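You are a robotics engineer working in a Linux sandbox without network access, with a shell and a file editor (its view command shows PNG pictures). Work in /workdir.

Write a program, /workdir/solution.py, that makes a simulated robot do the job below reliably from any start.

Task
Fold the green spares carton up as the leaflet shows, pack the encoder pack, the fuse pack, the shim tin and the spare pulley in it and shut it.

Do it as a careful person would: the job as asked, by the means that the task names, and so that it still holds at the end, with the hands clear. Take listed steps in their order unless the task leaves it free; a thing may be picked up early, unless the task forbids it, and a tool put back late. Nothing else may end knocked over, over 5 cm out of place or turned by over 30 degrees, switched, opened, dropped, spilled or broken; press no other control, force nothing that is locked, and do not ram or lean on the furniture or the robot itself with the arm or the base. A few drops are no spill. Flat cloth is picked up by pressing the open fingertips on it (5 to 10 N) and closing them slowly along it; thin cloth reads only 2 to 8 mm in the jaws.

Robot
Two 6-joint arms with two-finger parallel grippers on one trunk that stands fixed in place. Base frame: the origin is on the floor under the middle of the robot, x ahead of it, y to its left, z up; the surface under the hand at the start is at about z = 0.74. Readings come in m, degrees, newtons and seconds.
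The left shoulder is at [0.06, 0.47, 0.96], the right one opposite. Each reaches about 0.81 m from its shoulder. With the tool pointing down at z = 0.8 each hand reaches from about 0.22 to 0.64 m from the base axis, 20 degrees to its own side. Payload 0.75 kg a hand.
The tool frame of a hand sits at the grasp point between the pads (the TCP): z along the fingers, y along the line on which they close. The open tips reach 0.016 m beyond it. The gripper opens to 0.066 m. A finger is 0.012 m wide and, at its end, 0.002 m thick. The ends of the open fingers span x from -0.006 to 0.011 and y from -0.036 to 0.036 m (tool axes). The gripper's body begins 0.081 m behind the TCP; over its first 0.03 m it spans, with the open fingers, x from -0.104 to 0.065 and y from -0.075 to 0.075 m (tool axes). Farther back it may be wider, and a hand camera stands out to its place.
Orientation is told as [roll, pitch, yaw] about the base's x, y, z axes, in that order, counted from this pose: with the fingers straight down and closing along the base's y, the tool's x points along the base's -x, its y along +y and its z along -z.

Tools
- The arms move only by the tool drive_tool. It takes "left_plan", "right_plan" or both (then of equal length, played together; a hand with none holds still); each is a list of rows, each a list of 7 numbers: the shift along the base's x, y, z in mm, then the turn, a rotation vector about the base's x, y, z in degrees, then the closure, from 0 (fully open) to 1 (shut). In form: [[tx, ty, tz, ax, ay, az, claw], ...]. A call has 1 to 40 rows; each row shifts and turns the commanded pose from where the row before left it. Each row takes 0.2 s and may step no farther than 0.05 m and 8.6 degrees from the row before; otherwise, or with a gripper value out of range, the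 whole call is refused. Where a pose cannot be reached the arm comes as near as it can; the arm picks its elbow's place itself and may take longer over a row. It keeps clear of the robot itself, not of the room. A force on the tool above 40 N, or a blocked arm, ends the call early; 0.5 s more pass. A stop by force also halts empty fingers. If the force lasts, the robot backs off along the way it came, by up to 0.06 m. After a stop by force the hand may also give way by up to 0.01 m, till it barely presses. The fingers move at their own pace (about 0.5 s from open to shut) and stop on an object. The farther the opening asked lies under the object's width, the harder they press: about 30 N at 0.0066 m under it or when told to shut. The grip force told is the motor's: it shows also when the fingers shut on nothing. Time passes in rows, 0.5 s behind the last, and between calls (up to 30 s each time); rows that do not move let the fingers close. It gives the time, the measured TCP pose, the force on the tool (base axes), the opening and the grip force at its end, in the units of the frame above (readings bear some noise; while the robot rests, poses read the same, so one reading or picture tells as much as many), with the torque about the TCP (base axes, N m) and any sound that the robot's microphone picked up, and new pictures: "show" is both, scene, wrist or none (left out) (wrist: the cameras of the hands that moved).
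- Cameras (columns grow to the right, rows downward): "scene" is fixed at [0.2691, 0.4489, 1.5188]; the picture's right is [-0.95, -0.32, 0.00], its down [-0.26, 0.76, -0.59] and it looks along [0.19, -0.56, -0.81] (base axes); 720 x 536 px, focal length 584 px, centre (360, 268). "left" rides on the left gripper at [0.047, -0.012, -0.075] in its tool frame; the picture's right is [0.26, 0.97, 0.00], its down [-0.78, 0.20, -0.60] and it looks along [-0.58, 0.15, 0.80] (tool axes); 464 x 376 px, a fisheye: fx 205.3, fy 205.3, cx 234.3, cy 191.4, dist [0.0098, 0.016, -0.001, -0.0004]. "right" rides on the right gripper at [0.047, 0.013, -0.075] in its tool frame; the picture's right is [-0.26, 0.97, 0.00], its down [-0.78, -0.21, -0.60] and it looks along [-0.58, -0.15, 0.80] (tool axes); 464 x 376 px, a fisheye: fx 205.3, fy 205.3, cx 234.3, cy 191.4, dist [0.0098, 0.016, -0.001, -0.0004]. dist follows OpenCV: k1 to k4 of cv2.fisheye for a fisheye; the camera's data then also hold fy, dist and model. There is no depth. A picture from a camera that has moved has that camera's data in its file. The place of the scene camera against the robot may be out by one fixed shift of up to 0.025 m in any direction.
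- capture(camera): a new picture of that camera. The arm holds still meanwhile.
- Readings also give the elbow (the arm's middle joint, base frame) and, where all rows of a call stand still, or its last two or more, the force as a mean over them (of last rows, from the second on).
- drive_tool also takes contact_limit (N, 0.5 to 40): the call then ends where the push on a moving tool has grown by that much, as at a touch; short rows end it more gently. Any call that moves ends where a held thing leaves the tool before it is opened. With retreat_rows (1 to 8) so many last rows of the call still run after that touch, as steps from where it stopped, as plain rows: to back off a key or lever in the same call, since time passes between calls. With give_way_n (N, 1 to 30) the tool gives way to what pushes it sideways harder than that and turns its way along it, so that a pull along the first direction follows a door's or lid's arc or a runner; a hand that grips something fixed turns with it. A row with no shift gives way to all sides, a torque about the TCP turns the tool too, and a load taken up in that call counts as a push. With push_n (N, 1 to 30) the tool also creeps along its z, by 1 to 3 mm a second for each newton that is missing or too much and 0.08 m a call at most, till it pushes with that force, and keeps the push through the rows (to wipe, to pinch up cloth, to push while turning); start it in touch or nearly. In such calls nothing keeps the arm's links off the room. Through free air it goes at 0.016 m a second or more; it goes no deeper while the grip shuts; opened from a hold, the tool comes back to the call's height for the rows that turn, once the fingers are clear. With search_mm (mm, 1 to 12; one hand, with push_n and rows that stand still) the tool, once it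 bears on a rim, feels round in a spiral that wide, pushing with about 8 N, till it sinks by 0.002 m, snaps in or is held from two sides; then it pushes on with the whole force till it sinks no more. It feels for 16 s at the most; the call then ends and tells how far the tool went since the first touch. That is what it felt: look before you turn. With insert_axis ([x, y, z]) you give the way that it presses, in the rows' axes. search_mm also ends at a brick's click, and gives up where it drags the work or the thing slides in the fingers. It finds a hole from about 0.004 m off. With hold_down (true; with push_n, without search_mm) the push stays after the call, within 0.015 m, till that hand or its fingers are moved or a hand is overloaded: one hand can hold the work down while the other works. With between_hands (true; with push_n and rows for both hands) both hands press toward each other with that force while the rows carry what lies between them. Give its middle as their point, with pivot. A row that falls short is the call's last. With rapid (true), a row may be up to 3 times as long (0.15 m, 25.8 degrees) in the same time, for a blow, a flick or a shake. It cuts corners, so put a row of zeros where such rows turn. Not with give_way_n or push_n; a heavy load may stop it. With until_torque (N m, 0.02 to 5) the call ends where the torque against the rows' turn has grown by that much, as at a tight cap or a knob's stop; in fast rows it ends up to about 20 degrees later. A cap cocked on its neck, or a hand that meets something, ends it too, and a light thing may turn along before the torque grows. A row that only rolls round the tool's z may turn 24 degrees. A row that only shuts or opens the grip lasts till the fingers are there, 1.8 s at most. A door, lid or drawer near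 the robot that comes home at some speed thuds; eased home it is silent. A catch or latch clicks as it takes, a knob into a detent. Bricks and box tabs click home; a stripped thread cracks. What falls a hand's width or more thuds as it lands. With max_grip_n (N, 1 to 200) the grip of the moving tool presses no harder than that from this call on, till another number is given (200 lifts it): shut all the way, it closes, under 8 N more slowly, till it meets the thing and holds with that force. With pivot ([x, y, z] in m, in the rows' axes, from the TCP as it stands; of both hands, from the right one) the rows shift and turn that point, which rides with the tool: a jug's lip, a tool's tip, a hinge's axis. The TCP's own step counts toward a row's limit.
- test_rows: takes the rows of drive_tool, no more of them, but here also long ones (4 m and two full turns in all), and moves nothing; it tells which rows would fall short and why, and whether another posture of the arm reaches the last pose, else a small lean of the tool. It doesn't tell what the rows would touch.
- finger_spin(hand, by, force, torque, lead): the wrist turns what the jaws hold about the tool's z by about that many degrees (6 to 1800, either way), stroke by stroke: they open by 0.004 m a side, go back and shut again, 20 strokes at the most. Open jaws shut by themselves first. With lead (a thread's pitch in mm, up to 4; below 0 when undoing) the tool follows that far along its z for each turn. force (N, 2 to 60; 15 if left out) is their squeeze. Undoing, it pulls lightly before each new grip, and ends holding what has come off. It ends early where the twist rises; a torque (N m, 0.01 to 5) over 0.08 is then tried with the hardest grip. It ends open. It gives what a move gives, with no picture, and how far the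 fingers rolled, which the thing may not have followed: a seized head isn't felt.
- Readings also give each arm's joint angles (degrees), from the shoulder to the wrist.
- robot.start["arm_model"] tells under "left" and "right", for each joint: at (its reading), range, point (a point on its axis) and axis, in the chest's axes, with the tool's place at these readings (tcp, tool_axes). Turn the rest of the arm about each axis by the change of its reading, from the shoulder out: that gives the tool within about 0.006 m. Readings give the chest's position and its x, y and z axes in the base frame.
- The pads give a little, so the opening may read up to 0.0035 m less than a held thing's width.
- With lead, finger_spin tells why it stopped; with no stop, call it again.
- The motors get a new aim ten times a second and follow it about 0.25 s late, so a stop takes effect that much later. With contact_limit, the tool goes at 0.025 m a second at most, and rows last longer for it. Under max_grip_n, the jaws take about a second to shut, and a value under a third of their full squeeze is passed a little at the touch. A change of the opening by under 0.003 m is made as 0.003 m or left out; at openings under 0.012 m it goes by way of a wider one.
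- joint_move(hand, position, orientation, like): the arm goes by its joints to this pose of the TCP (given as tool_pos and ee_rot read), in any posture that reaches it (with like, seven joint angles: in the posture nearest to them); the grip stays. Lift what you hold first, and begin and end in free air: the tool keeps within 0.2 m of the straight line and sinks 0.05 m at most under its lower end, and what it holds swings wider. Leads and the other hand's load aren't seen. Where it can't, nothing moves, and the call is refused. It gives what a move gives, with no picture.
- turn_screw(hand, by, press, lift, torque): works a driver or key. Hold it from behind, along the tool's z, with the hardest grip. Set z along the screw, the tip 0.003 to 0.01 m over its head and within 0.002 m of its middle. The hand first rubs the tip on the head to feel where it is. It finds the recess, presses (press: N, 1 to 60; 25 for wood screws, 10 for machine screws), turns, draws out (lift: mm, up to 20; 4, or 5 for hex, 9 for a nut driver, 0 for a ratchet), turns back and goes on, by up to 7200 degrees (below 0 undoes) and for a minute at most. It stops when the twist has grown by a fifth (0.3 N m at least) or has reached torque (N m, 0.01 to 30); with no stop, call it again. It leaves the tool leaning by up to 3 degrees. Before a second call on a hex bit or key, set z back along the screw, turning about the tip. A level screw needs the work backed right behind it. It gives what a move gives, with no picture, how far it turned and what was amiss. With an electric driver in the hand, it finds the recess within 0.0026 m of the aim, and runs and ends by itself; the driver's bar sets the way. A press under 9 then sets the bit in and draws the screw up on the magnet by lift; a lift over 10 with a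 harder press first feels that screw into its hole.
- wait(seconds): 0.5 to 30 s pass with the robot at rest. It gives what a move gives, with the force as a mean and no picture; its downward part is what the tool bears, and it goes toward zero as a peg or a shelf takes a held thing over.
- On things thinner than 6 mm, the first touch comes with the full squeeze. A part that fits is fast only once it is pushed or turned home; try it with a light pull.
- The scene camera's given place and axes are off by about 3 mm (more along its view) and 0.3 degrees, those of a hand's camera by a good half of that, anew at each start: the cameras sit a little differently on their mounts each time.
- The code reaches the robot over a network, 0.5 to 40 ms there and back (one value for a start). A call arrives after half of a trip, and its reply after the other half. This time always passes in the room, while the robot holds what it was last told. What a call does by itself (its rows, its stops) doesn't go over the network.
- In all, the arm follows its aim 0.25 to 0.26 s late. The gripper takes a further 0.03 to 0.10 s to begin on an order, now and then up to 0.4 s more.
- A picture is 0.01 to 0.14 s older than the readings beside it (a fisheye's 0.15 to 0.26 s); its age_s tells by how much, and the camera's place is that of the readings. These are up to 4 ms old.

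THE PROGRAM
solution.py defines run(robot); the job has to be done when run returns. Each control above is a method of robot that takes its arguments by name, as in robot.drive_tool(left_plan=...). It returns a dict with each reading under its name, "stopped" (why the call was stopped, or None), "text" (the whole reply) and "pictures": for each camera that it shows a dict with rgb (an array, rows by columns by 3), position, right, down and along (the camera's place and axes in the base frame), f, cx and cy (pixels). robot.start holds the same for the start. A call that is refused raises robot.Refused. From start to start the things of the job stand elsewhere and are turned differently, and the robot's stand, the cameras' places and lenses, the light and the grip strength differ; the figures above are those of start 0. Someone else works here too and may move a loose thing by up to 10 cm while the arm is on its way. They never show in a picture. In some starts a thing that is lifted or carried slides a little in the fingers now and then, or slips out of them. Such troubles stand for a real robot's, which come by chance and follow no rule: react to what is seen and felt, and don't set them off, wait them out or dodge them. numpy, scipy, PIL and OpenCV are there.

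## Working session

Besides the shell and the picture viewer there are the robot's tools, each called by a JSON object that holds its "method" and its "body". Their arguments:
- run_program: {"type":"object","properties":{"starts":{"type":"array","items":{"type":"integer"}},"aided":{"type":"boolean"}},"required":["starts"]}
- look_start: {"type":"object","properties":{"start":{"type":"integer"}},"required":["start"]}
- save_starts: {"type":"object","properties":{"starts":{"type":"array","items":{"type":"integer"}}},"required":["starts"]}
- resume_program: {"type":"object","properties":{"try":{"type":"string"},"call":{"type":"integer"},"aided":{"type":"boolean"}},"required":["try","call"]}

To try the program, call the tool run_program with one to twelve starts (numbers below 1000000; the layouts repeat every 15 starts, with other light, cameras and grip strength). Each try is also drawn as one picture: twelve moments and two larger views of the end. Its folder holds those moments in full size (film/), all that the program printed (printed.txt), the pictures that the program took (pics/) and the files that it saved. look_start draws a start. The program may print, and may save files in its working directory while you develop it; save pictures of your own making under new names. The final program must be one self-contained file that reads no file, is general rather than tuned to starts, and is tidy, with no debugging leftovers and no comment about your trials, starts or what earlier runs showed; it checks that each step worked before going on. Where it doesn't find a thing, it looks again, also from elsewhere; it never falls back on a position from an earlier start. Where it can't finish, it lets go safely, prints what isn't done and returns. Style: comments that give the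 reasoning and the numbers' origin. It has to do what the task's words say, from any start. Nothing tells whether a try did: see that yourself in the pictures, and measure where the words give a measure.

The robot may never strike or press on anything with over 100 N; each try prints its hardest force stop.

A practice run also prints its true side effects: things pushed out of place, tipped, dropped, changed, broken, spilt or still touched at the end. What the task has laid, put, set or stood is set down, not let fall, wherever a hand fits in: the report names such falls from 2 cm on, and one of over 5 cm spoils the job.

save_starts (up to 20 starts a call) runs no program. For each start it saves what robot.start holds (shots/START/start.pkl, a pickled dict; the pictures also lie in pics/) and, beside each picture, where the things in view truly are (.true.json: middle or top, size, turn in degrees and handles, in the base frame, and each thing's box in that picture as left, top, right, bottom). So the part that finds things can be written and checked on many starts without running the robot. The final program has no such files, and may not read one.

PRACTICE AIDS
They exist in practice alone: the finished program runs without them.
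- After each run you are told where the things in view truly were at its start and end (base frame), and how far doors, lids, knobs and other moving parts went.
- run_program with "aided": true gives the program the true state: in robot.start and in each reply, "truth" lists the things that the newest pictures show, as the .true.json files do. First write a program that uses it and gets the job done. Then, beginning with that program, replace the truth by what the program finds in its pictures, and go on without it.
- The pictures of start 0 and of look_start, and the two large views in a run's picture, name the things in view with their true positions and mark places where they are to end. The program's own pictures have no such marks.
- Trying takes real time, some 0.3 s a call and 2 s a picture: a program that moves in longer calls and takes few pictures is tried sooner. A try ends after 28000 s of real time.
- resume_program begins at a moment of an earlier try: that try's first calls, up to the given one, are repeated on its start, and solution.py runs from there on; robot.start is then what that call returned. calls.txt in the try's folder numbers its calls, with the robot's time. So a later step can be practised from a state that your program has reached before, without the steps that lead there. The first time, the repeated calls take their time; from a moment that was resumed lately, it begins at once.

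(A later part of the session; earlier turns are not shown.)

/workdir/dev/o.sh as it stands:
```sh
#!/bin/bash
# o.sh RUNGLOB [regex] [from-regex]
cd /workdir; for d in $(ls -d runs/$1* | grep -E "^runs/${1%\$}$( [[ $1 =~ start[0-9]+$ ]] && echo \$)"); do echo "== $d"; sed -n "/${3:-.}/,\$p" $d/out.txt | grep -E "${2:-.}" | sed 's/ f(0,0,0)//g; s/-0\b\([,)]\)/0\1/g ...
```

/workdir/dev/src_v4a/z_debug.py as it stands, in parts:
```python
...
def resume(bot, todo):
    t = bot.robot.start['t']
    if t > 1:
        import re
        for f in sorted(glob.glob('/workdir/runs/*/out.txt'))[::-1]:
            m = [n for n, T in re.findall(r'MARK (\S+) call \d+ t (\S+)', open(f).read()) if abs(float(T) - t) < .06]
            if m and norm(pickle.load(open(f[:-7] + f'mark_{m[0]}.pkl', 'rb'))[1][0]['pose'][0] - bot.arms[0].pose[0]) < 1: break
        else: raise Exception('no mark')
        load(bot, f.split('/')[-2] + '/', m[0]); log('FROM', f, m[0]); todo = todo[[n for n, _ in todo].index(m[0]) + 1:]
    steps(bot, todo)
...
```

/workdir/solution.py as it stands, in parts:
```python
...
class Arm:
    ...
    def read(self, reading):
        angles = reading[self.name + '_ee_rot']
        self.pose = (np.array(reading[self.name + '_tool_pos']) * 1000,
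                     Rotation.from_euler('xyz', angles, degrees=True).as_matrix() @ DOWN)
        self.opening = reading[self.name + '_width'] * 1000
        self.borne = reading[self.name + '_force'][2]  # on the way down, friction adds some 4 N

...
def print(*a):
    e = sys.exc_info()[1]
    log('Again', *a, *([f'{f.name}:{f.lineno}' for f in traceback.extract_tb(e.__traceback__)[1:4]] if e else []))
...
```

{"method": "resume_program", "body": {"try": "102_start72", "call": 18, "aided": true}}

```text
start 72: the program ran to its end; ended at 112 s after 58 calls; force stops 0; side effects: shim tin was let fall 3 cm into its place; picture: runs/118_start72/film.png
truly, at the start (base frame, m): green spares carton middle [0.403, 0.104, 0.741], turned -69.0 degrees; encoder pack middle [0.381, 0.312, 0.749], turned -115.0 degrees; green spares carton inside top [0.404, 0.105, 0.743], turned -69.0 degrees; fuse pack middle [0.536, -0.042, 0.749], turned -166.0 degrees; shim tin middle [0.34, -0.104, 0.749], turned 12.0 degrees; spare pulley middle [0.304, 0.338, 0.748], turned -174.0 degrees; green spares carton right front ear middle [0.363, -0.032, 0.741], turned to -0.0 degrees (shut 90.0, open 0.0); green spares carton inner wall middle [0.279, 0.057, 0.741], turned to -0.0 degrees (shut 90.0, open 0.0); green spares carton wall top middle [0.302, 0.065, 0.741], turned to -0.0 degrees (shut 90.0, open 0.0); green spares carton front wall middle [0.325, 0.074, 0.741], turned to -0.0 degrees (shut 90.0, open 0.0); green spares carton right side middle [0.443, -0.001, 0.741], turned to 0.0 degrees (shut 90.0, open 0.0); yellow tray middle [0.455, 0.42, 0.752], turned -180.0 degrees; green spares carton left lid wing middle [0.519, 0.259, 0.741], turned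 to 0.0 degrees (shut 90.0, open 0.0); green spares carton left back ear middle [0.439, 0.239, 0.741], turned to 0.0 degrees (shut 90.0, open 0.0); green spares carton left front ear middle [0.282, 0.179, 0.741], turned to -0.0 degrees (shut 90.0, open 0.0); green spares carton right back ear middle [0.52, 0.028, 0.741], turned to 0.0 degrees (shut 90.0, open 0.0)
truly, at the end (base frame, m): green spares carton middle [0.403, 0.104, 0.741], turned -69.0 degrees; encoder pack middle [0.381, 0.312, 0.749], turned -115.0 degrees; green spares carton inside top [0.404, 0.105, 0.743], turned -69.0 degrees; fuse pack middle [0.439, -0.237, 0.749], turned 179.0 degrees; shim tin middle [0.343, -0.227, 0.749], turned 9.0 degrees; spare pulley middle [0.304, 0.338, 0.748], turned -174.0 degrees; green spares carton right front ear middle [0.363, -0.032, 0.741], turned to -0.0 degrees (shut 90.0, open 0.0); roller bearing middle [0.505, -0.38, 0.774], turned -90.0 degrees; scrap tray middle [0.555, -0.22, 0.754], turned -90.0 degrees; green spares carton back wall middle [0.48, 0.134, 0.741], turned to -0.0 degrees (shut 90.0, open 0.0); green spares carton right side middle [0.443, -0.001, 0.741], turned to 0.0 degrees (shut 90.0, open 0.0); green spares carton right back ear middle [0.52, 0.028, 0.741], turned to 0.0 degrees (shut 90.0, open 0.0); green spares carton lid middle [0.553, 0.162, 0.741], turned to -0.0 degrees (shut 90.0, open 0.0); green spares carton right lid wing middle [0.592, 0.067, 0.741], turned to 0.0 degrees (shut 90.0, open 0.0); green spares carton left back ear middle [0.439, 0.239, 0.741], turned to 0.0 degrees (shut 90.0, open 0.0); green spares carton front wall middle [0.325, 0.074, 0.741], turned to -0.0 degrees (shut 90.0, open 0.0)
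truly, parts that move: green spares carton right front ear turns from 90 (shut) to 0 (open) degrees: -0 at the start, -0 to -0 on the way, -0 at the end; green spares carton inner wall turns from 90 (shut) to 0 (open) degrees: -0 at the start, -0 to -0 on the way, -0 at the end; green spares carton wall top turns from 90 (shut) to 0 (open) degrees: -0 at the start, -0 to -0 on the way, -0 at the end; green spares carton front wall turns from 90 (shut) to 0 (open) degrees: -0 at the start, -0 to -0 on the way, -0 at the end; green spares carton right side turns from 90 (shut) to 0 (open) degrees: 0 at the start, 0 to 0 on the way, 0 at the end; green spares carton left lid wing turns from 90 (shut) to 0 (open) degrees: 0 at the start, 0 to 0 on the way, 0 at the end; green spares carton left back ear turns from 90 (shut) to 0 (open) degrees: 0 at the start, 0 to 0 on the way, 0 at the end; green spares carton left front ear turns from 90 (shut) to 0 (open) degrees: -0 at the start, -0 to -0 on the way, -0 at the end
```

```bash
cd /workdir; W=250 dev/o.sh 118_start72 "Again|draw_in|pick_up|lay_aside|False|True|set_down" | head -40
```

```text
== runs/118_start72
[45] draw_in:1188 R(590,-26,100) e(-3.8,-1.9,-0.1) F(-7,-5,3) w66/0 
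[46] draw_in:1192 R(608,-14,32) e(0.0,0.3,3.7) F(-8,-8,5) w0/26 
[47] draw_in:1192 R(609,-14,32) e(0.6,0.6,3.6) F(-8,-8,6) w0/26 
[48] draw_in:1192 R(611,-15,31) e(2.4,-0.5,3.4) F(-7,-8,7) w0/26 
[50] draw_in:1193 R(613,-10,31) e(4.8,3.6,12.9) f(0,0,-6) F(-5,-3,14) w0/26 
[53] draw_in:1195 R(555,-56,28) e(1.0,2.9,9.9) f(-2,-2,-6) F(8,5,8) w0/26 
[55] draw_in:1196 R(554,-57,51) e(-1.4,-1.3,-6.6) F(0,-1,-5) w0/26 
[64] draw_in:1188 R(549,-55,103) e(-1.5,1.5,2.8) F(0,1,3) w66/0 
[66] draw_in:1192 R(574,-40,30) e(1.6,0.6,2.4) F(-12,-11,3) w0/24 
[67] draw_in:1192 R(574,-40,28) e(1.4,0.7,0.4) F(8,6,6) w0/24 
[68] draw_in:1193 R(575,-39,27) e(2.0,1.2,9.4) f(0,0,-6) F(-12,-9,18) w0/24 
[72] draw_in:1195 R(519,-84,24) e(0.5,1.2,6.5) f(-2,-2,-6) F(11,9,7) w0/24 
[73] draw_in:1196 R(518,-86,49) e(-1.6,-1.8,-5.9) F(2,1,-5) w0/24 
[82] pick_up:1210 R(514,-88,61) e(0.3,-0.7,1.0) F(1,2,3) w66/0 
[84] pick_up:1223 R(515,-88,27) e(-2.1,-0.4,0.4) F(-8,-7,3) w56/0 
[85] pick_up:1223 R(518,-86,29) e(0.5,1.2,1.7) F(-10,-9,2) w56/0 
[86] pick_up:1223 R(516,-89,23) e(-1.3,-1.3,-3.7) F(6,5,0) w56/0 
[87] pick_up:1224 R(519,-86,9) e(1.5,1.9,4.4) F(-9,-7,4) w56/0 
[91] pick_up:1229 R(522,-89,9) e(4.2,-1.3,4.0) F(-4,-5,5) w33/6 
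[94] lay_aside:1293 R(452,-235,44) e(-1.8,0.3,-1.5) F(7,6,-5) w33/7 
[95] set_down:1247 R(453,-234,29) e(-0.1,0.8,-0.1) F(0,0,3) w33/6 
[97] set_down:1251 R(452,-236,9) e(-1.5,-0.7,4.6) f(0,0,-2) F(-5,-2,20) w33/7 
[98] set_down:1254 R(451,-229,9) e(-2.0,6.4,5.2) F(-6,-1,13) w51/0 
[99] set_down:1256 R(445,-228,33) e(-0.9,0.1,-0.4) F(7,4,-4) w51/0 
[102] pick_up:1210 R(342,-101,60) e(-0.7,0.0,0.4) F(1,2,3) w66/0 
[104] pick_up:1223 R(348,-101,28) e(1.6,-0.7,0.7) F(-4,-6,2) w62/0 
[105] pick_up:1224 R(346,-101,7) e(-0.3,-0.7,1.9) F(-1,-2,9) w62/0 
[106] pick_up:1228 R(344,-103,9) e(-1.6,-1.3,-1.2) F(7,8,-5) w62/0 
[109] pick_up:1229 R(344,-102,9) e(-2.2,-1.2,-0.5) F(4,6,-1) w39/8 
[112] lay_aside:1293 R(343,-237,45) e(0.0,0.0,0.0) F(2,2,1) w24/0 STOP stopped in row 11 (right hand): the held thing left the tool; the commanded pose is now the measured one 
Again Trying to clear a place: stopped in row 11 (right hand): the held thing left the tool; the commanded pose is now the measured one make_room:1314 lay_aside:1293 glide:956
False {'enc': '(380,321,64)', 'spa': '(304,345,0)', 'shi': '(346,-101,0)', 'fus': '(452,-235,0)'}
```

```bash
cd /workdir; grep -H "left the tool" runs/*/out.txt | grep -E "\] (lay_aside|put_in|set_down|pack|pick_up|carry|put_back)" | sed 's/runs\///; s/\/out.txt//; s/ e(.*w\([0-9]*\/[0-9]*\) STOP stopped in/ w\1/; s/(.*hand).*//' | cut -c1-110; echo; grep -l "put_in\|pack:" runs/*/out.txt | wc -l; grep -H "Again.*pack the" runs/*/out.txt | cut -c6-150 | tail -20; grep -H "pack the.*:" runs/*/printed.txt | grep -v "Not done" | cut -c6-150
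```

```text
058_start13:[824] pack:1722 R
071_start1:[34] lay_aside:1213 R
073_start1:[51] lay_aside:1239 R
073_start1:[838] put_in:1873 R
082_start20:[34] lay_aside:1259 R
082_start20:[76] lay_aside:1259 R
082_start20:[974] put_in:1919 R
082_start28:[832] put_in:1919 R
092_start25:[825] put_in:1937 R
095_start22:[915] put_in:1956 L
098_start30:[1048] put_back:2155 R
098_start35:[51] lay_aside:1265 R
118_start72:[112] lay_aside:1293 R

61
062_start13/out.txt:Again Trying to pack the encoder pack: the encoder pack is not where it was seen pack:1760 put_in:1769 pick_up:1111
062_start13/out.txt:Again Trying to pack the encoder pack: the encoder pack is not where it was seen pack:1760 put_in:1769 pick_up:1111
062_start13/out.txt:Again Trying to pack the encoder pack: the encoder pack is not where it was seen pack:1760 put_in:1769 pick_up:1111
064_start12/out.txt:Again Trying to pack the spare pulley: the spare pulley is not to be seen in the carton pack:1780 put_in:1805
064_start12/out.txt:Again Trying to pack the spare pulley: the spare pulley is not to be seen in the carton pack:1780 put_in:1805
064_start12/out.txt:Again Trying to pack the spare pulley: the spare pulley is not where it was seen pack:1780 put_in:1789 pick_up:1120
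064_start4/out.txt:Again Trying to pack the encoder pack: the left arm cannot reach pack:1780 put_in:1791 lay_aside:1184
064_start4/out.txt:Again Trying to pack the shim tin: the shim tin is not to be seen in the carton pack:1780 put_in:1805
073_start1/out.txt:Again Trying to pack the fuse pack: stopped in row 5 (right hand): the held thing left the tool; the commanded pose is now the
074_start15/out.txt:Again Trying to pack the encoder pack: the encoder pack is not in the fingers pack:1878 put_in:1887 pick_up:1194
082_start20/out.txt:Again Trying to pack the shim tin: stopped in row 5 (right hand): the held thing left the tool; the commanded pose is now the
082_start28/out.txt:Again Trying to pack the shim tin: stopped in row 5 (right hand): the held thing left the tool; the commanded pose is now the
088_start32/out.txt:Again Trying to pack the shim tin: the shim tin is not in the fingers pack:1918 put_in:1927 pick_up:1200
088_start33/out.txt:Again Trying to pack the fuse pack: the fuse pack is not to be seen in the carton pack:1918 put_in:1943
088_start36/out.txt:Again Trying to pack the fuse pack: the fuse pack is not to be seen in the carton pack:1918 put_in:1943
092_start25/out.txt:Again Trying to pack the fuse pack: stopped in row 5 (right hand): the held thing left the tool; the commanded pose is now th
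095_start22/out.txt:Again Trying to pack the encoder pack: stopped in row 5 (left hand): the held thing left the tool; the commanded pose is now 
098_start30/out.txt:Again Trying to pack the shim tin: the shim tin is not in the fingers pack:1938 put_in:1947 pick_up:1203
098_start30/out.txt:Again Trying to pack the shim tin: the shim tin is not in the fingers pack:1938 put_in:1947 pick_up:1203
098_start35/out.txt:Again Trying to pack the fuse pack: the fuse pack is not in the fingers pack:1938 put_in:1947 pick_up:1203
089_start45/printed.txt:Trying to pack the fuse pack: the fuse pack is not in the fingers
089_start45/printed.txt:Trying to pack the spare pulley: the spare pulley is not in the fingers
089_start50/printed.txt:Trying to pack the fuse pack: the fuse pack is not in the fingers
102_start60/printed.txt:Trying to pack the shim tin: stopped in row 7 (right hand): the held thing left the tool; the commanded pose is now the m
```

```bash
cd /workdir; for r in 073_start1 082_start20 082_start28 092_start25 095_start22 071_start1 098_start35; do grep -B2 "left the tool" runs/$r/out.txt | grep -E "\] (lay_aside|put_in|set_down|pack|pick_up|carry|put_back)" | sed 's/ e([^)]*)//; s/STOP stopped in/STOP/; s/(.... *.* hand).*//; s/; the comm.*//' | cut -c1-100 | sed "s/^/$r /"; done; grep -n "def bring" -B3 -A30 src/g_back.py | head -60
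```

```text
073_start1 [45] pick_up:1174 R(280,-127,4) f(0,0,0) F(-4,-4,1) w62/0 
073_start1 [48] pick_up:1177 R(281,-126,4) f(0,0,0) F(-4,-5,2) w39/8 
073_start1 [51] lay_aside:1239 R
073_start1 [833] pick_up:1174 R(392,-248,4) f(0,0,0) F(-3,-3,3) w56/0 
073_start1 [836] pick_up:1177 R(394,-248,5) f(0,0,0) F(-4,-3,2) w33/9 
073_start1 [838] put_in:1873 R
082_start20 [28] pick_up:1193 R(524,-185,6) f(0,0,0) F(-2,-2,2) w56/0 
082_start20 [32] pick_up:1196 R(524,-185,3) f(0,0,0) F(-6,-5,2) w33/7 
082_start20 [34] lay_aside:1259 R
082_start20 [70] pick_up:1193 R(346,-209,3) f(0,0,0) F(-5,-5,2) w62/0 
082_start20 [73] pick_up:1196 R(346,-209,4) f(0,0,0) F(-0,0,3) w39/9 
082_start20 [76] lay_aside:1259 R
082_start20 [968] pick_up:1193 R(299,-248,4) f(0,0,0) F(2,-0,4) w62/0 
082_start20 [971] pick_up:1196 R(299,-249,3) f(0,0,0) F(1,1,2) w39/8 
082_start20 [974] put_in:1919 R
082_start28 [827] pick_up:1193 R(389,-319,5) f(0,0,0) F(-4,-3,2) w62/0 
082_start28 [830] pick_up:1196 R(390,-319,4) f(0,0,0) F(-1,0,2) w39/9 
082_start28 [832] put_in:1919 R
092_start25 [819] pick_up:1199 R(285,-250,3) f(0,0,0) F(1,1,3) w56/0 
092_start25 [822] pick_up:1202 R(284,-251,3) f(0,0,0) F(1,3,2) w33/6 
092_start25 [825] put_in:1937 R
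095_start22 [910] pick_up:1202 L(304,311,5) f(0,0,0) F(0,-1,3) w60/0 
095_start22 [914] pick_up:1205 L(303,311,4) f(0,0,0) F(-3,1,3) w37/8 
095_start22 [915] put_in:1956 L
071_start1 [28] pick_up:1151 R(483,-163,5) f(0,0,0) F(1,-0,2) w56/0 
071_start1 [31] pick_up:1154 R(481,-164,1) f(0,0,0) F(-6,-4,2) w33/8 
071_start1 [34] lay_aside:1213 R
098_start35 [46] pick_up:1198 R(345,-209,5) f(0,0,0) F(0,-0,3) w62/0 
098_start35 [49] pick_up:1201 R(345,-208,4) f(0,0,0) F(-0,1,4) w39/8 
098_start35 [51] lay_aside:1265 R
53-    bot.use(bot.side, on_carton=True)
54-
55-
56:def bring(bot, where):
57-    """Carries the carton to a pose unless it is seen to stand there."""
58-    for _ in range(3):
59-        off = bot.carton.pose - bot.table.station(*where)
60-        if norm(off[:2]) < 15 and abs(off[2]) < 7:
61-            return
62-        carry(bot, where)
63-        let_go(bot)
64-        bot.look(bot.far)
65-        bot.glide(far=park(bot, bot.far))
66-    raise Trouble('the carton does not go where it is carried')
67-
68-
69-def lay_lid_back(bot):
70-    """Only the table can back the lid against the push on its flaps. So it is pressed down till it
71-    floats just high enough for a finger to get under them; the crease gives back some 8 degrees."""
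72-    def on_top(angle, force=0):
73-        Q, t = placed({'back wall': angle})['lid']
74-        return To(Q @ V(160, 80, CARD) + t, AT_WING, force=-force * Q[:, 2])
75-
76-    start = bot.carton.angles['back wall'] + 20
77-    bot.glide([To(on_top(start).at + (0, 60, 0)), on_top(start)], within=2)
78-    bot.move([on_top(a, 1.5) for a in np.linspace(start, 3, 6)], step=12, rest=3)
79-    bot.move([on_top(a) for a in (15, 25, 40)], step=12)
80-
81-
82-def fold_back_wall(bot):
83-    """The far hand lifts the carton for the near finger to get under a wing. Pushed there, it is the
84-    back wall's crease that bends, for it has the longer lever. It is not held, so it keeps little."""
85-    near, far, under = bot.near, bot.far, V(175, 108, SKIM + 1)
86-    carry(bot, FOR_WING[bot.side])
```

```bash
cd /workdir; cat src/g_back.py; sed -n '/^def crease_lid/,$p' src/h_shut.py
```

```text
# ---------------------------------------------------------------- folding: back and lid

# The lid is too far off to be worked on from the back. So the carton is drawn in for its wings,
# and turned across, its lid to the left arm, for all that hinges the other way. These are its
# poses and the room needed there, as in TO_FOLD. A slanted finger clears a tray 80 mm from its tip.
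FOR_WING = {1: ((345, 0, 0), 80, 205, 130, 205), -1: ((345, 0, 0), 80, 205, 205, 130)}
ACROSS = (385, -110, 90), 105, 105, 80, 320
TO_PACK = (345, 0, 0), 80, 100, 130, 130
TO_SHUT = (385, -25, 90), 105, 105, 120, 200
HANGING = rz(-90)  # the hands as they hang, seen from the carton that stands across
FLAPS = dict.fromkeys(('left wing', 'right wing', 'tuck'), 90)
AT_WING = rz(20) @ SLANT  # turned in, the hand stays clear of the trays


def fold_back_ear(bot):
    """It has to stay nearly square, or the rising back wall jams under it."""
    lay_out(bot, ASTRAY)
    R = rx(-15)
    hold(bot, -2, -35, width=24)
    bot.near.tip = BETWEEN

    def push(angle, force=0, back=0, up=0):
        at, on = touch('left back ear', {'left side': 90, 'left back ear': angle}, 94, 116, R, (1, -1))
        return To(at - back * on + up * UP, R, 0, force * on)

    sweep_ear(bot, bot.mine('back ear'), push, 159)  # of which it keeps 0.6
    check_fold(bot, bot.mine('back ear'), 92, 86)


def grip_front(bot, v=0, lean=12):
    """The far hand pinches the locked front wall, above anything that lies in the carton."""
    arm, R = bot.far, rx(lean) @ HANGING
    arm.tip = BETWEEN
    tip = V(-58, v, 28 if bot.table.packed or v else 18)
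    bot.approach(arm, [To(tip + R[:, 2] * 85, R, 36), To(tip + R[:, 2] * 50)])
    bot.glide(far=[To(tip + R[:, 2] * (54 - tip[2]) / R[2, 2])], within=2)
    bot.pinch(arm, [To(tip), To(width=0)], 'front wall')
    bot.holder = Holder(arm, 4, 12)


def carry(bot, where):
    """Drags the carton to a pose by its front wall, and keeps hold of it."""
    arm, pose = bot.far, bot.table.station(*where)
    grip_front(bot)
    old, new = arm.frame, Frame(pose, bot.side)
    Q, here, R = old.axes.T @ new.axes, arm.at, arm.as_true(*arm.goal)[1]
    there = old.axes.T @ (new.origin - old.origin) + Q @ here
    bot.carton.pose = pose
    bot.move(far=[To(here + 4 * UP), To(there + 4 * UP, Q @ R), To(there, force=-4 * UP)], step=12, swing=4, rest=2)
    pose[:2] += (old.axes @ (arm.at - there))[:2]
    bot.holder = Holder(arm, 4, 12)
    bot.use(bot.side, on_carton=True)


def bring(bot, where):
    """Carries the carton to a pose unless it is seen to stand there."""
    for _ in range(3):
        off = bot.carton.pose - bot.table.station(*where)
        if norm(off[:2]) < 15 and abs(off[2]) < 7:
            return
        carry(bot, where)
        let_go(bot)
        bot.look(bot.far)
        bot.glide(far=park(bot, bot.far))
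    raise Trouble('the carton does not go where it is carried')


def lay_lid_back(bot):
    """Only the table can back the lid against the push on its flaps. So it is pressed down till it
    floats just high enough for a finger to get under them; the crease gives back some 8 degrees."""
    def on_top(angle, force=0):
        Q, t = placed({'back wall': angle})['lid']
        return To(Q @ V(160, 80, CARD) + t, AT_WING, force=-force * Q[:, 2])

    start = bot.carton.angles['back wall'] + 20
    bot.glide([To(on_top(start).at + (0, 60, 0)), on_top(start)], within=2)
    bot.move([on_top(a, 1.5) for a in np.linspace(start, 3, 6)], step=12, rest=3)
    bot.move([on_top(a) for a in (15, 25, 40)], step=12)


def fold_back_wall(bot):
    """The far hand lifts the carton for the near finger to get under a wing. Pushed there, it is the
    back wall's crease that bends, for it has the longer lever. It is not held, so it keeps little."""
    near, far, under = bot.near, bot.far, V(175, 108, SKIM + 1)
    carry(bot, FOR_WING[bot.side])
    near.tip, R = LOWER, far.as_true(*far.goal)[1]
    bot.move(far=[To(width=20)], rest=1)  # in the fingers it stands askew
    bot.approach(near, [To(under + (-12, 45, 85), AT_WING, OPEN), To(under + (-10, 40, 20))])
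    here = far.at
    bot.glide([To(under + (-10, 32, 6))], within=2)
    bot.move(far=[To(here, width=0), To(), To(), To(here + 20 * UP, ry(-5) @ R)], step=10, rest=1)
    bot.move([To(under + (-8, 24, 1)), To(under)], step=10)
    bot.move(far=[To(here, R, force=-6 * UP)], step=10, rest=1)
    bot.holder = Holder(far, 6, 12)

    def push(angle, force=0):
        by = np.interp(angle, (30, 90), (0, -25))  # so the upper finger stays before the lid
        R = ry(by) @ rz(by) @ AT_WING
        at, on = touch('left wing', {'back wall': angle}, *under[:2], R)
        return To(V(*at[:2], max(at[2], SKIM)), R, force=force * on)

    lookout = To(under + (-60, 40, 70))  # the base has to be in view, too
    bot.move([push(a, 3) for a in np.linspace(8, 103, 9)])  # 13 degrees go into the lid's flex and the pinch's play
    bot.move([push(a) for a in np.linspace(90, 14, 7)] + [To(under), To(under + (-10, 35, 6))])
    bot.glide([To(under + (-10, 40, 20)), lookout])
    check_fold(bot, 'back wall', 25, 15)
    lay_lid_back(bot)
    let_go(bot)
    bot.glide([lookout])
    check_fold(bot, 'back wall', 13, 6)


def lower_lid(bot, spot, R, slope):
    """The far hand takes the floating lid down along its arc to a known slope."""
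    arm, width = bot.far, 50
    arm.tip, lead = BETWEEN, abs(R[0, 1]) * width / 2  # the finger that meets the lid first

    def on_slope(angle, up=0):
        Q, t = placed({'back wall': angle})['lid']
        return To(Q @ V(spot[0] + lead, spot[1], CARD) + t + (-lead, 0, up), R, width)

    start = max(slope, bot.carton.angles['back wall'])
    bot.approach(arm, [on_slope(start, 80), on_slope(start, 25)], moved=False)
    bot.move(far=[on_slope(a) for a in np.linspace(start, slope, 3)], step=10)


# A flap of the lid: where the near finger lies under it (u, v), that hand's attitude and opening,
# the force that bends it there and how far; and where, how and how hard the far hand pins the lid.
Flap = namedtuple('Flap', 'name spot R width force top pin pin_R pin_force')
WING_FOLD = Flap('left wing', (162, 111), AT_WING, OPEN, 7, 162, (140, -15), PRESS, 14)
TUCK_FOLD = Flap('tuck', (244, 0), HANGING @ rx(-42), 40, 6.5, 108, (170, 0), HANGING @ PRESS, 20)


def fold_flap(bot, flap):
    """The near finger goes under a flap while the lid floats, and folds it once the lid is pinned."""
    out, axis = flap.R[:, 2] * [1, 1, 0] / norm(flap.R[:2, 2]), V(*PANELS[flap.name].axis, 0)
    bot.near.tip = BETWEEN + (0, flap.width / 2, 0)

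    def outside(by, z):
        return To(V(*flap.spot, z) + by * out, flap.R, flap.width)

    def push(angle, share=1):
        at, on = touch(flap.name, {flap.name: angle}, *flap.spot, flap.R)
        return To(V(*at[:2], max(at[2], SKIM)), force=share * flap.force * on)

    bot.approach(bot.near, [outside(52, 85), outside(48, 22)])
    lower_lid(bot, flap.pin, flap.pin_R, np.degrees(21 / (flap.spot[0] - 61.5)))  # 21 mm under the flap
    bot.glide([outside(26, 12)], within=2)
    bot.move([outside(16, 10), outside(0, 9)], step=8)  # half way between the table and the flap
    if (bot.near.at - outside(0, SKIM).at) @ out > 7:
        raise Trouble(f'the finger does not get under the {flap.name}')
    press_down(bot, (*flap.pin, CARD), flap.pin_force)
    bot.move([push(a) for a in (15, 30, 45, 60)], step=10, rest=1)
    # The push takes up the play in the wrist, which moves the fingertip by up to 10 mm.
    name = flap.name.replace('left', bot.near.name)
    bot.carton.angles[name], bot.carton.pinned = 60, True
    with suppress(Trouble):
        bot.look(bot.near, moved=False, unsure={name: (25, 90)})
    bot.carton.pinned = False
    angles, extra = [60, *range(75, flap.top - 5, 18), flap.top, flap.top], np.zeros(3)
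    for before, angle in zip(angles, angles[1:]):  # unturned, the extra force would pull the tip off the edge
        extra = bot.servo([push(angle)], turn(axis * (angle - before)) @ extra)
    bot.wait(DWELL)
    bot.move([push(a, 0) for a in np.linspace(flap.top - 12, flap.top / 2, 6)], step=10)
    bot.glide([To(push(flap.top / 2).at + 110 * flap.R[:, 2] * [0.4, 0.4, 1])], step=20)
    bot.holder, here = None, bot.far.at
    bot.move(far=[To(here), To(here + (-1, 0, 15)), To(here + (-6, 0, 45))], step=6)
    bot.glide(far=park(bot, bot.far))


def fold_wing(bot):
    """It is left leaning in by some 6 degrees, and will go inside the wall by itself."""
    if bot.carton.angles['back wall'] < 6:
        fold_back_wall(bot)
        work_from(bot, bot.side)
    bring(bot, FOR_WING[bot.side])
    fold_flap(bot, WING_FOLD)
    bot.glide([To((135, 75, 90), rz(10) @ rx(-18))])
    check_fold(bot, bot.mine('wing'), 97, 90)


def fold_tuck(bot):
    """It is left some 25 degrees short of square: its spring against the front wall is what keeps
    the lid shut. A crease cannot be taken back, so the push starts too weak and grows as needed."""
    bring(bot, ACROSS)
    fold_flap(bot, TUCK_FOLD)
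    bot.glide([To((255, 0, 90), HANGING @ rx(-15), OPEN)])
    check_fold(bot, 'tuck', 65, 50)


def raise_lid(bot):
    """Folds the back wall up again and holds it there, to stay."""
    arm, R = bot.near, HANGING @ SLANT
    grip_front(bot)
    arm.tip = LOWER

    def push(angle, force):
        at, on = touch('lid', dict(FLAPS, **{'back wall': angle}), 203, 0, R)
        return To(V(*at[:2], max(at[2], SKIM)), R, OPEN, 2.5 * force * on)

    def beside(up):
        return To(push(bot.carton.angles['back wall'] - 7, 0).at + (38, 0, up), R, OPEN)

    bot.approach(arm, [beside(85), beside(25)], unsure={'back wall': (0, 60)})
    start = bot.carton.angles['back wall']
    bot.move([beside(3), push(start - 7, 0)], step=10)
    bot.move([push(a, 1) for a in np.arange(start + 5, 92, 8)], step=12)
    bot.servo([push(97, 1)], again=1)
    bot.wait(DWELL)
    bot.move([push(a, 0) for a in np.linspace(91, 48, 8)], step=12)
    bot.glide([To(arm.at + (55, 0, 48))], step=20)  # along the fingers, or the upper one catches the tuck
    check_fold(bot, 'back wall', 48, 35)

def crease_lid(bot):
    """Bending the lid's crease would tip the carton over, so its front wall is pinched for the
    first 45 degrees, from aside, out of the flaps' way."""
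    bring(bot, TO_SHUT)
    grip_front(bot, 55, -40)
    start = get_behind_lid(bot)
    bot.move([behind_lid(a, 198, 1.5) for a in np.r_[start:88:8, 88]], step=12)
    bot.servo([behind_lid(a, 196, 3) for a in (95, 105, 115, 125, 135)])
    bot.wait(DWELL)
    bot.move([behind_lid(a, 196) for a in range(125, 60, -10)], step=12)
    bot.holder, out = None, bot.far.at + 45 * bot.far.as_true(*bot.far.goal)[1][:, 2]
    bot.move(far=[To(width=20), To(), To(out)], step=10)
    bot.glide([To(bot.near.at + (30, 0, 25))])
    bot.carton.angles.update({'back wall': 54, 'lid': 24})


def on_lid(angle, force=0):
    """Near the crease the push cannot tip the carton, and is hard enough to hold it."""
    return behind_lid(angle, np.interp(angle, (80, 110), (190, 163)), force)


AT_FRONT = HANGING @ rx(40)        # the far hand, leaning out of the tuck's swing
AJAR = {'back wall': 52, 'lid': 54}  # where the lid springs back to if the tuck does not hold it


def swing_lid_over(bot):
    """The far hand stands before the carton against the push. The tuck ends 30 mm over the wall."""
    start = get_behind_lid(bot)
    bot.far.tip = BETWEEN
    bot.approach(bot.far, [To((-100, 0, 120), AT_FRONT, OPEN), To((-85, 0, 80))], moved=False)
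    bot.glide(far=[To((-80, 0, 70), width=0), To((-72, 0, 38))], step=20)
    bot.move(far=[To((-65, 0, 38))], step=5)
    bot.holder = Holder(bot.far, 0, 10)
    bot.carton.angles.update(AJAR)
    bot.servo([on_lid(a, np.interp(a, (80, 110, 130), (0.5, 3, 5))) for a in np.r_[min(start, 110):143:8, 147]])
    bot.holder = None
    bot.move(far=[To((-78, 0, 40))], step=6)


def under_tuck(slope, u):
    """The far tip at u, 6 mm lower than the tuck's end, which catches on a finger from 20 mm up.
    It stays over the wall, or the lid would wedge it there."""
    Q, t = placed({'back wall': 90, 'lid': slope - 90})['lid']
    crease = Q @ V(218, 0, CARD / 2) + t
    return V(u, 0, max(53, crease[2] - np.sqrt(35 ** 2 - min(crease[0] - u - 3, 28) ** 2) - 6))


class Tucking:
    """Left alone, the tuck would land on the front wall. So the far fingers, leaning so that their
    face is upright, push its end in and guide it down. The near hand counts from where it was when
    the lid was measured, and has to stay over the lid's arc, or it takes the carton along."""

    def __init__(self, bot):
        self.bot, near = bot, bot.near
        bot.glide(far=[To((-92, 0, 60)), To((-95, 0, 92), HANGING @ rx(27), OPEN)])
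        bot.carton.angles.update({'back wall': 90, 'lid': 59})
        try:
            bot.look(bot.far, unsure={'lid': (46, 72), 'tuck': (8, 80)})
            self.start = lid_slope(bot)
        finally:
            bot.carton.angles.update(AJAR)
        self.goal, self.at = (at - on_lid(self.start).at for at in (near.as_true(*near.goal)[0], near.at))
        self.force, self.extra, self.more = near.force, np.zeros(3), np.zeros(3)

    def slope(self):
        """The near hand is some 55 mm from the lid's crease, so a millimetre down is 1.05 degrees."""
        return self.start + 1.05 * ((on_lid(self.start).at + self.at) - self.bot.near.at)[2]

    def step(self, slope, press, u, push):
        """Moves both hands; the near one takes the far one's push. Returns the far one's goal."""
        near, face = self.bot.near, under_tuck((slope + self.slope()) / 2, u)
        self.bot.far.set_out()
        self.bot.move([To(on_lid(slope).at + self.goal, force=self.force + self.extra - (0.8 * push, 0, press))],
                      [To(face, force=self.more + (push, 0, 0))], step=5)
        self.extra += near.sway(on_lid(self.slope()).at + self.at)
        return face

    def push_in(self, end):
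        self.bot.glide(far=[To(width=0), To(), To(under_tuck(self.start, -88)), To(under_tuck(self.start, -77))],
                       within=2, step=15)
        for u, push in (-70, 0), (-65, 1), (-60, 2.5), (end - 5, 4), (end, 4), (end, 4):
            self.more = self.bot.far.make_up(self.more, self.step(self.start, 0, u, push), (1, 1, 0))

    def lid_goes_down(self, u):
        """On the wall's top the tuck would stop it at 162 degrees. Past that, the fingers make way."""
        press = 0
        while press < 14 and (before := self.slope()) < 174:
            self.step(before + 6, press, u - max(0, before - 166), 4)
            press += 4 * (self.slope() < before + 2)
        return self.slope() > 167


def tuck_in(bot):
    """If the tuck still meets the wall, the lid is let up again and the fingers push farther."""
    swing_lid_over(bot)
    for u in (-48, -45, -42):  # the wall's inner face is at -53
        hands = Tucking(bot)
        hands.push_in(u)
        if hands.lid_goes_down(u - 1):
            break
        hands.step(hands.start, 0, u - 1, 4)
        hands.step(hands.start, 0, -80, 0)
    else:
        raise Trouble('the tuck does not go behind the front wall')
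    bot.move([on_lid(177, 6)], [To(bot.far.at + (-9, 0, 3)), To((-78, 0, 56))], step=4)


def shut_lid(bot):
    if lid_slope(bot) < 165:
        bring(bot, TO_SHUT)
        tuck_in(bot)
    else:  # the tuck is in already
        bot.near.tip = BETWEEN
        bot.approach(bot.near, [To(on_lid(180).at + up * UP, on_lid(180).R, OPEN) for up in (70, 45)])
        bot.glide([To(on_lid(180).at + 20 * UP, width=0), To(), To()], within=2)
    bot.carton.angles.update({'back wall': 88, 'lid': 90, 'tuck': 90})
    bot.near.set_out(-5 * UP)
    bot.move([on_lid(180, 6), on_lid(185, 10)], step=4, rest=2)
    bot.wait(DWELL)
    bot.move([on_lid(182), To(on_lid(180).at + 25 * UP)], step=4)
    bot.glide([To((110, 0, 120), width=OPEN)], [To((-120, 0, 90), AT_FRONT, OPEN)])
    bot.wait(DWELL)
    bot.look(bot.far, unsure={'lid': (30, 96)})
    if lid_slope(bot) < 165:
        bot.carton.angles.update(AJAR, tuck=65)
    if lid_slope(bot) < 177:  # of 180: its front edge is then over 6 mm up
        raise Trouble('the lid has not stayed shut')
```

```bash
cd /workdir; cat src/[a-y]_*.py > solution.py; python3 -m py_compile solution.py; awk 'length>120' solution.py; python3 - <<'EOF'
import ast, re, collections
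s=open('/workdir/solution.py').read(); t=ast.parse(s)
names=collections.Counter(re.findall(r'[A-Za-z_]\w*', re.sub(r'#.*','',s)))
defs=[n.name for n in ast.walk(t) if isinstance(n,(ast.FunctionDef,ast.ClassDef))]+[x.id for n in t.body if isinstance(n,ast.Assign) for y in n.targets for x in ast.walk(y) if isinstance(x,ast.Name)]
print('unused', [d for d in defs if names[d]<2], len(s.splitlines()))
for f in ast.walk(t):
    if isinstance(f,ast.FunctionDef):
        st={x.id for x in ast.walk(f) if isinstance(x,ast.Name) and isinstance(x.ctx,ast.Store)}|{a.arg for a in f.args.args}
        ld={x.id for x in ast.walk(f) if isinstance(x,ast.Name) and isinstance(x.ctx,ast.Load)}
        if st-ld-{'_','self'}: print(f.name, st-ld-{'_','self'})
EOF
grep -niE "open\(|truth|trial|\bruns?\b|start [0-9]|debug" solution.py | cut -c1-140
```

```text
unused ['run'] 2256
407:    trial, seen = carton.copy(), (2 * view.green.clip(0, 1) - 1) * view.free
410:        trial.angles[name] = angle
411:        return np.sum(draw(trial, view) * seen) - abs(angle - carton.angles[name])
1641:    R = ry(-24) @ rz(72)  # at 90 the wrist would run out of roll
2246:def run(robot):
```

```bash
cd /workdir; sed -i 's/\btrial\b/tried/g' src/b_vision.py; cat src/[a-y]_*.py > solution.py; python3 -m py_compile solution.py && cp solution.py dev/final_v4.py; rm -rf dev/src_v4; cp -r src dev/src_v4
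ls runs | grep -oE "start[0-9]+" | sed 's/start//' | sort -n | uniq | tail -5 | tr '\n' ' '
```

```text
63 66 69 72 74 
```

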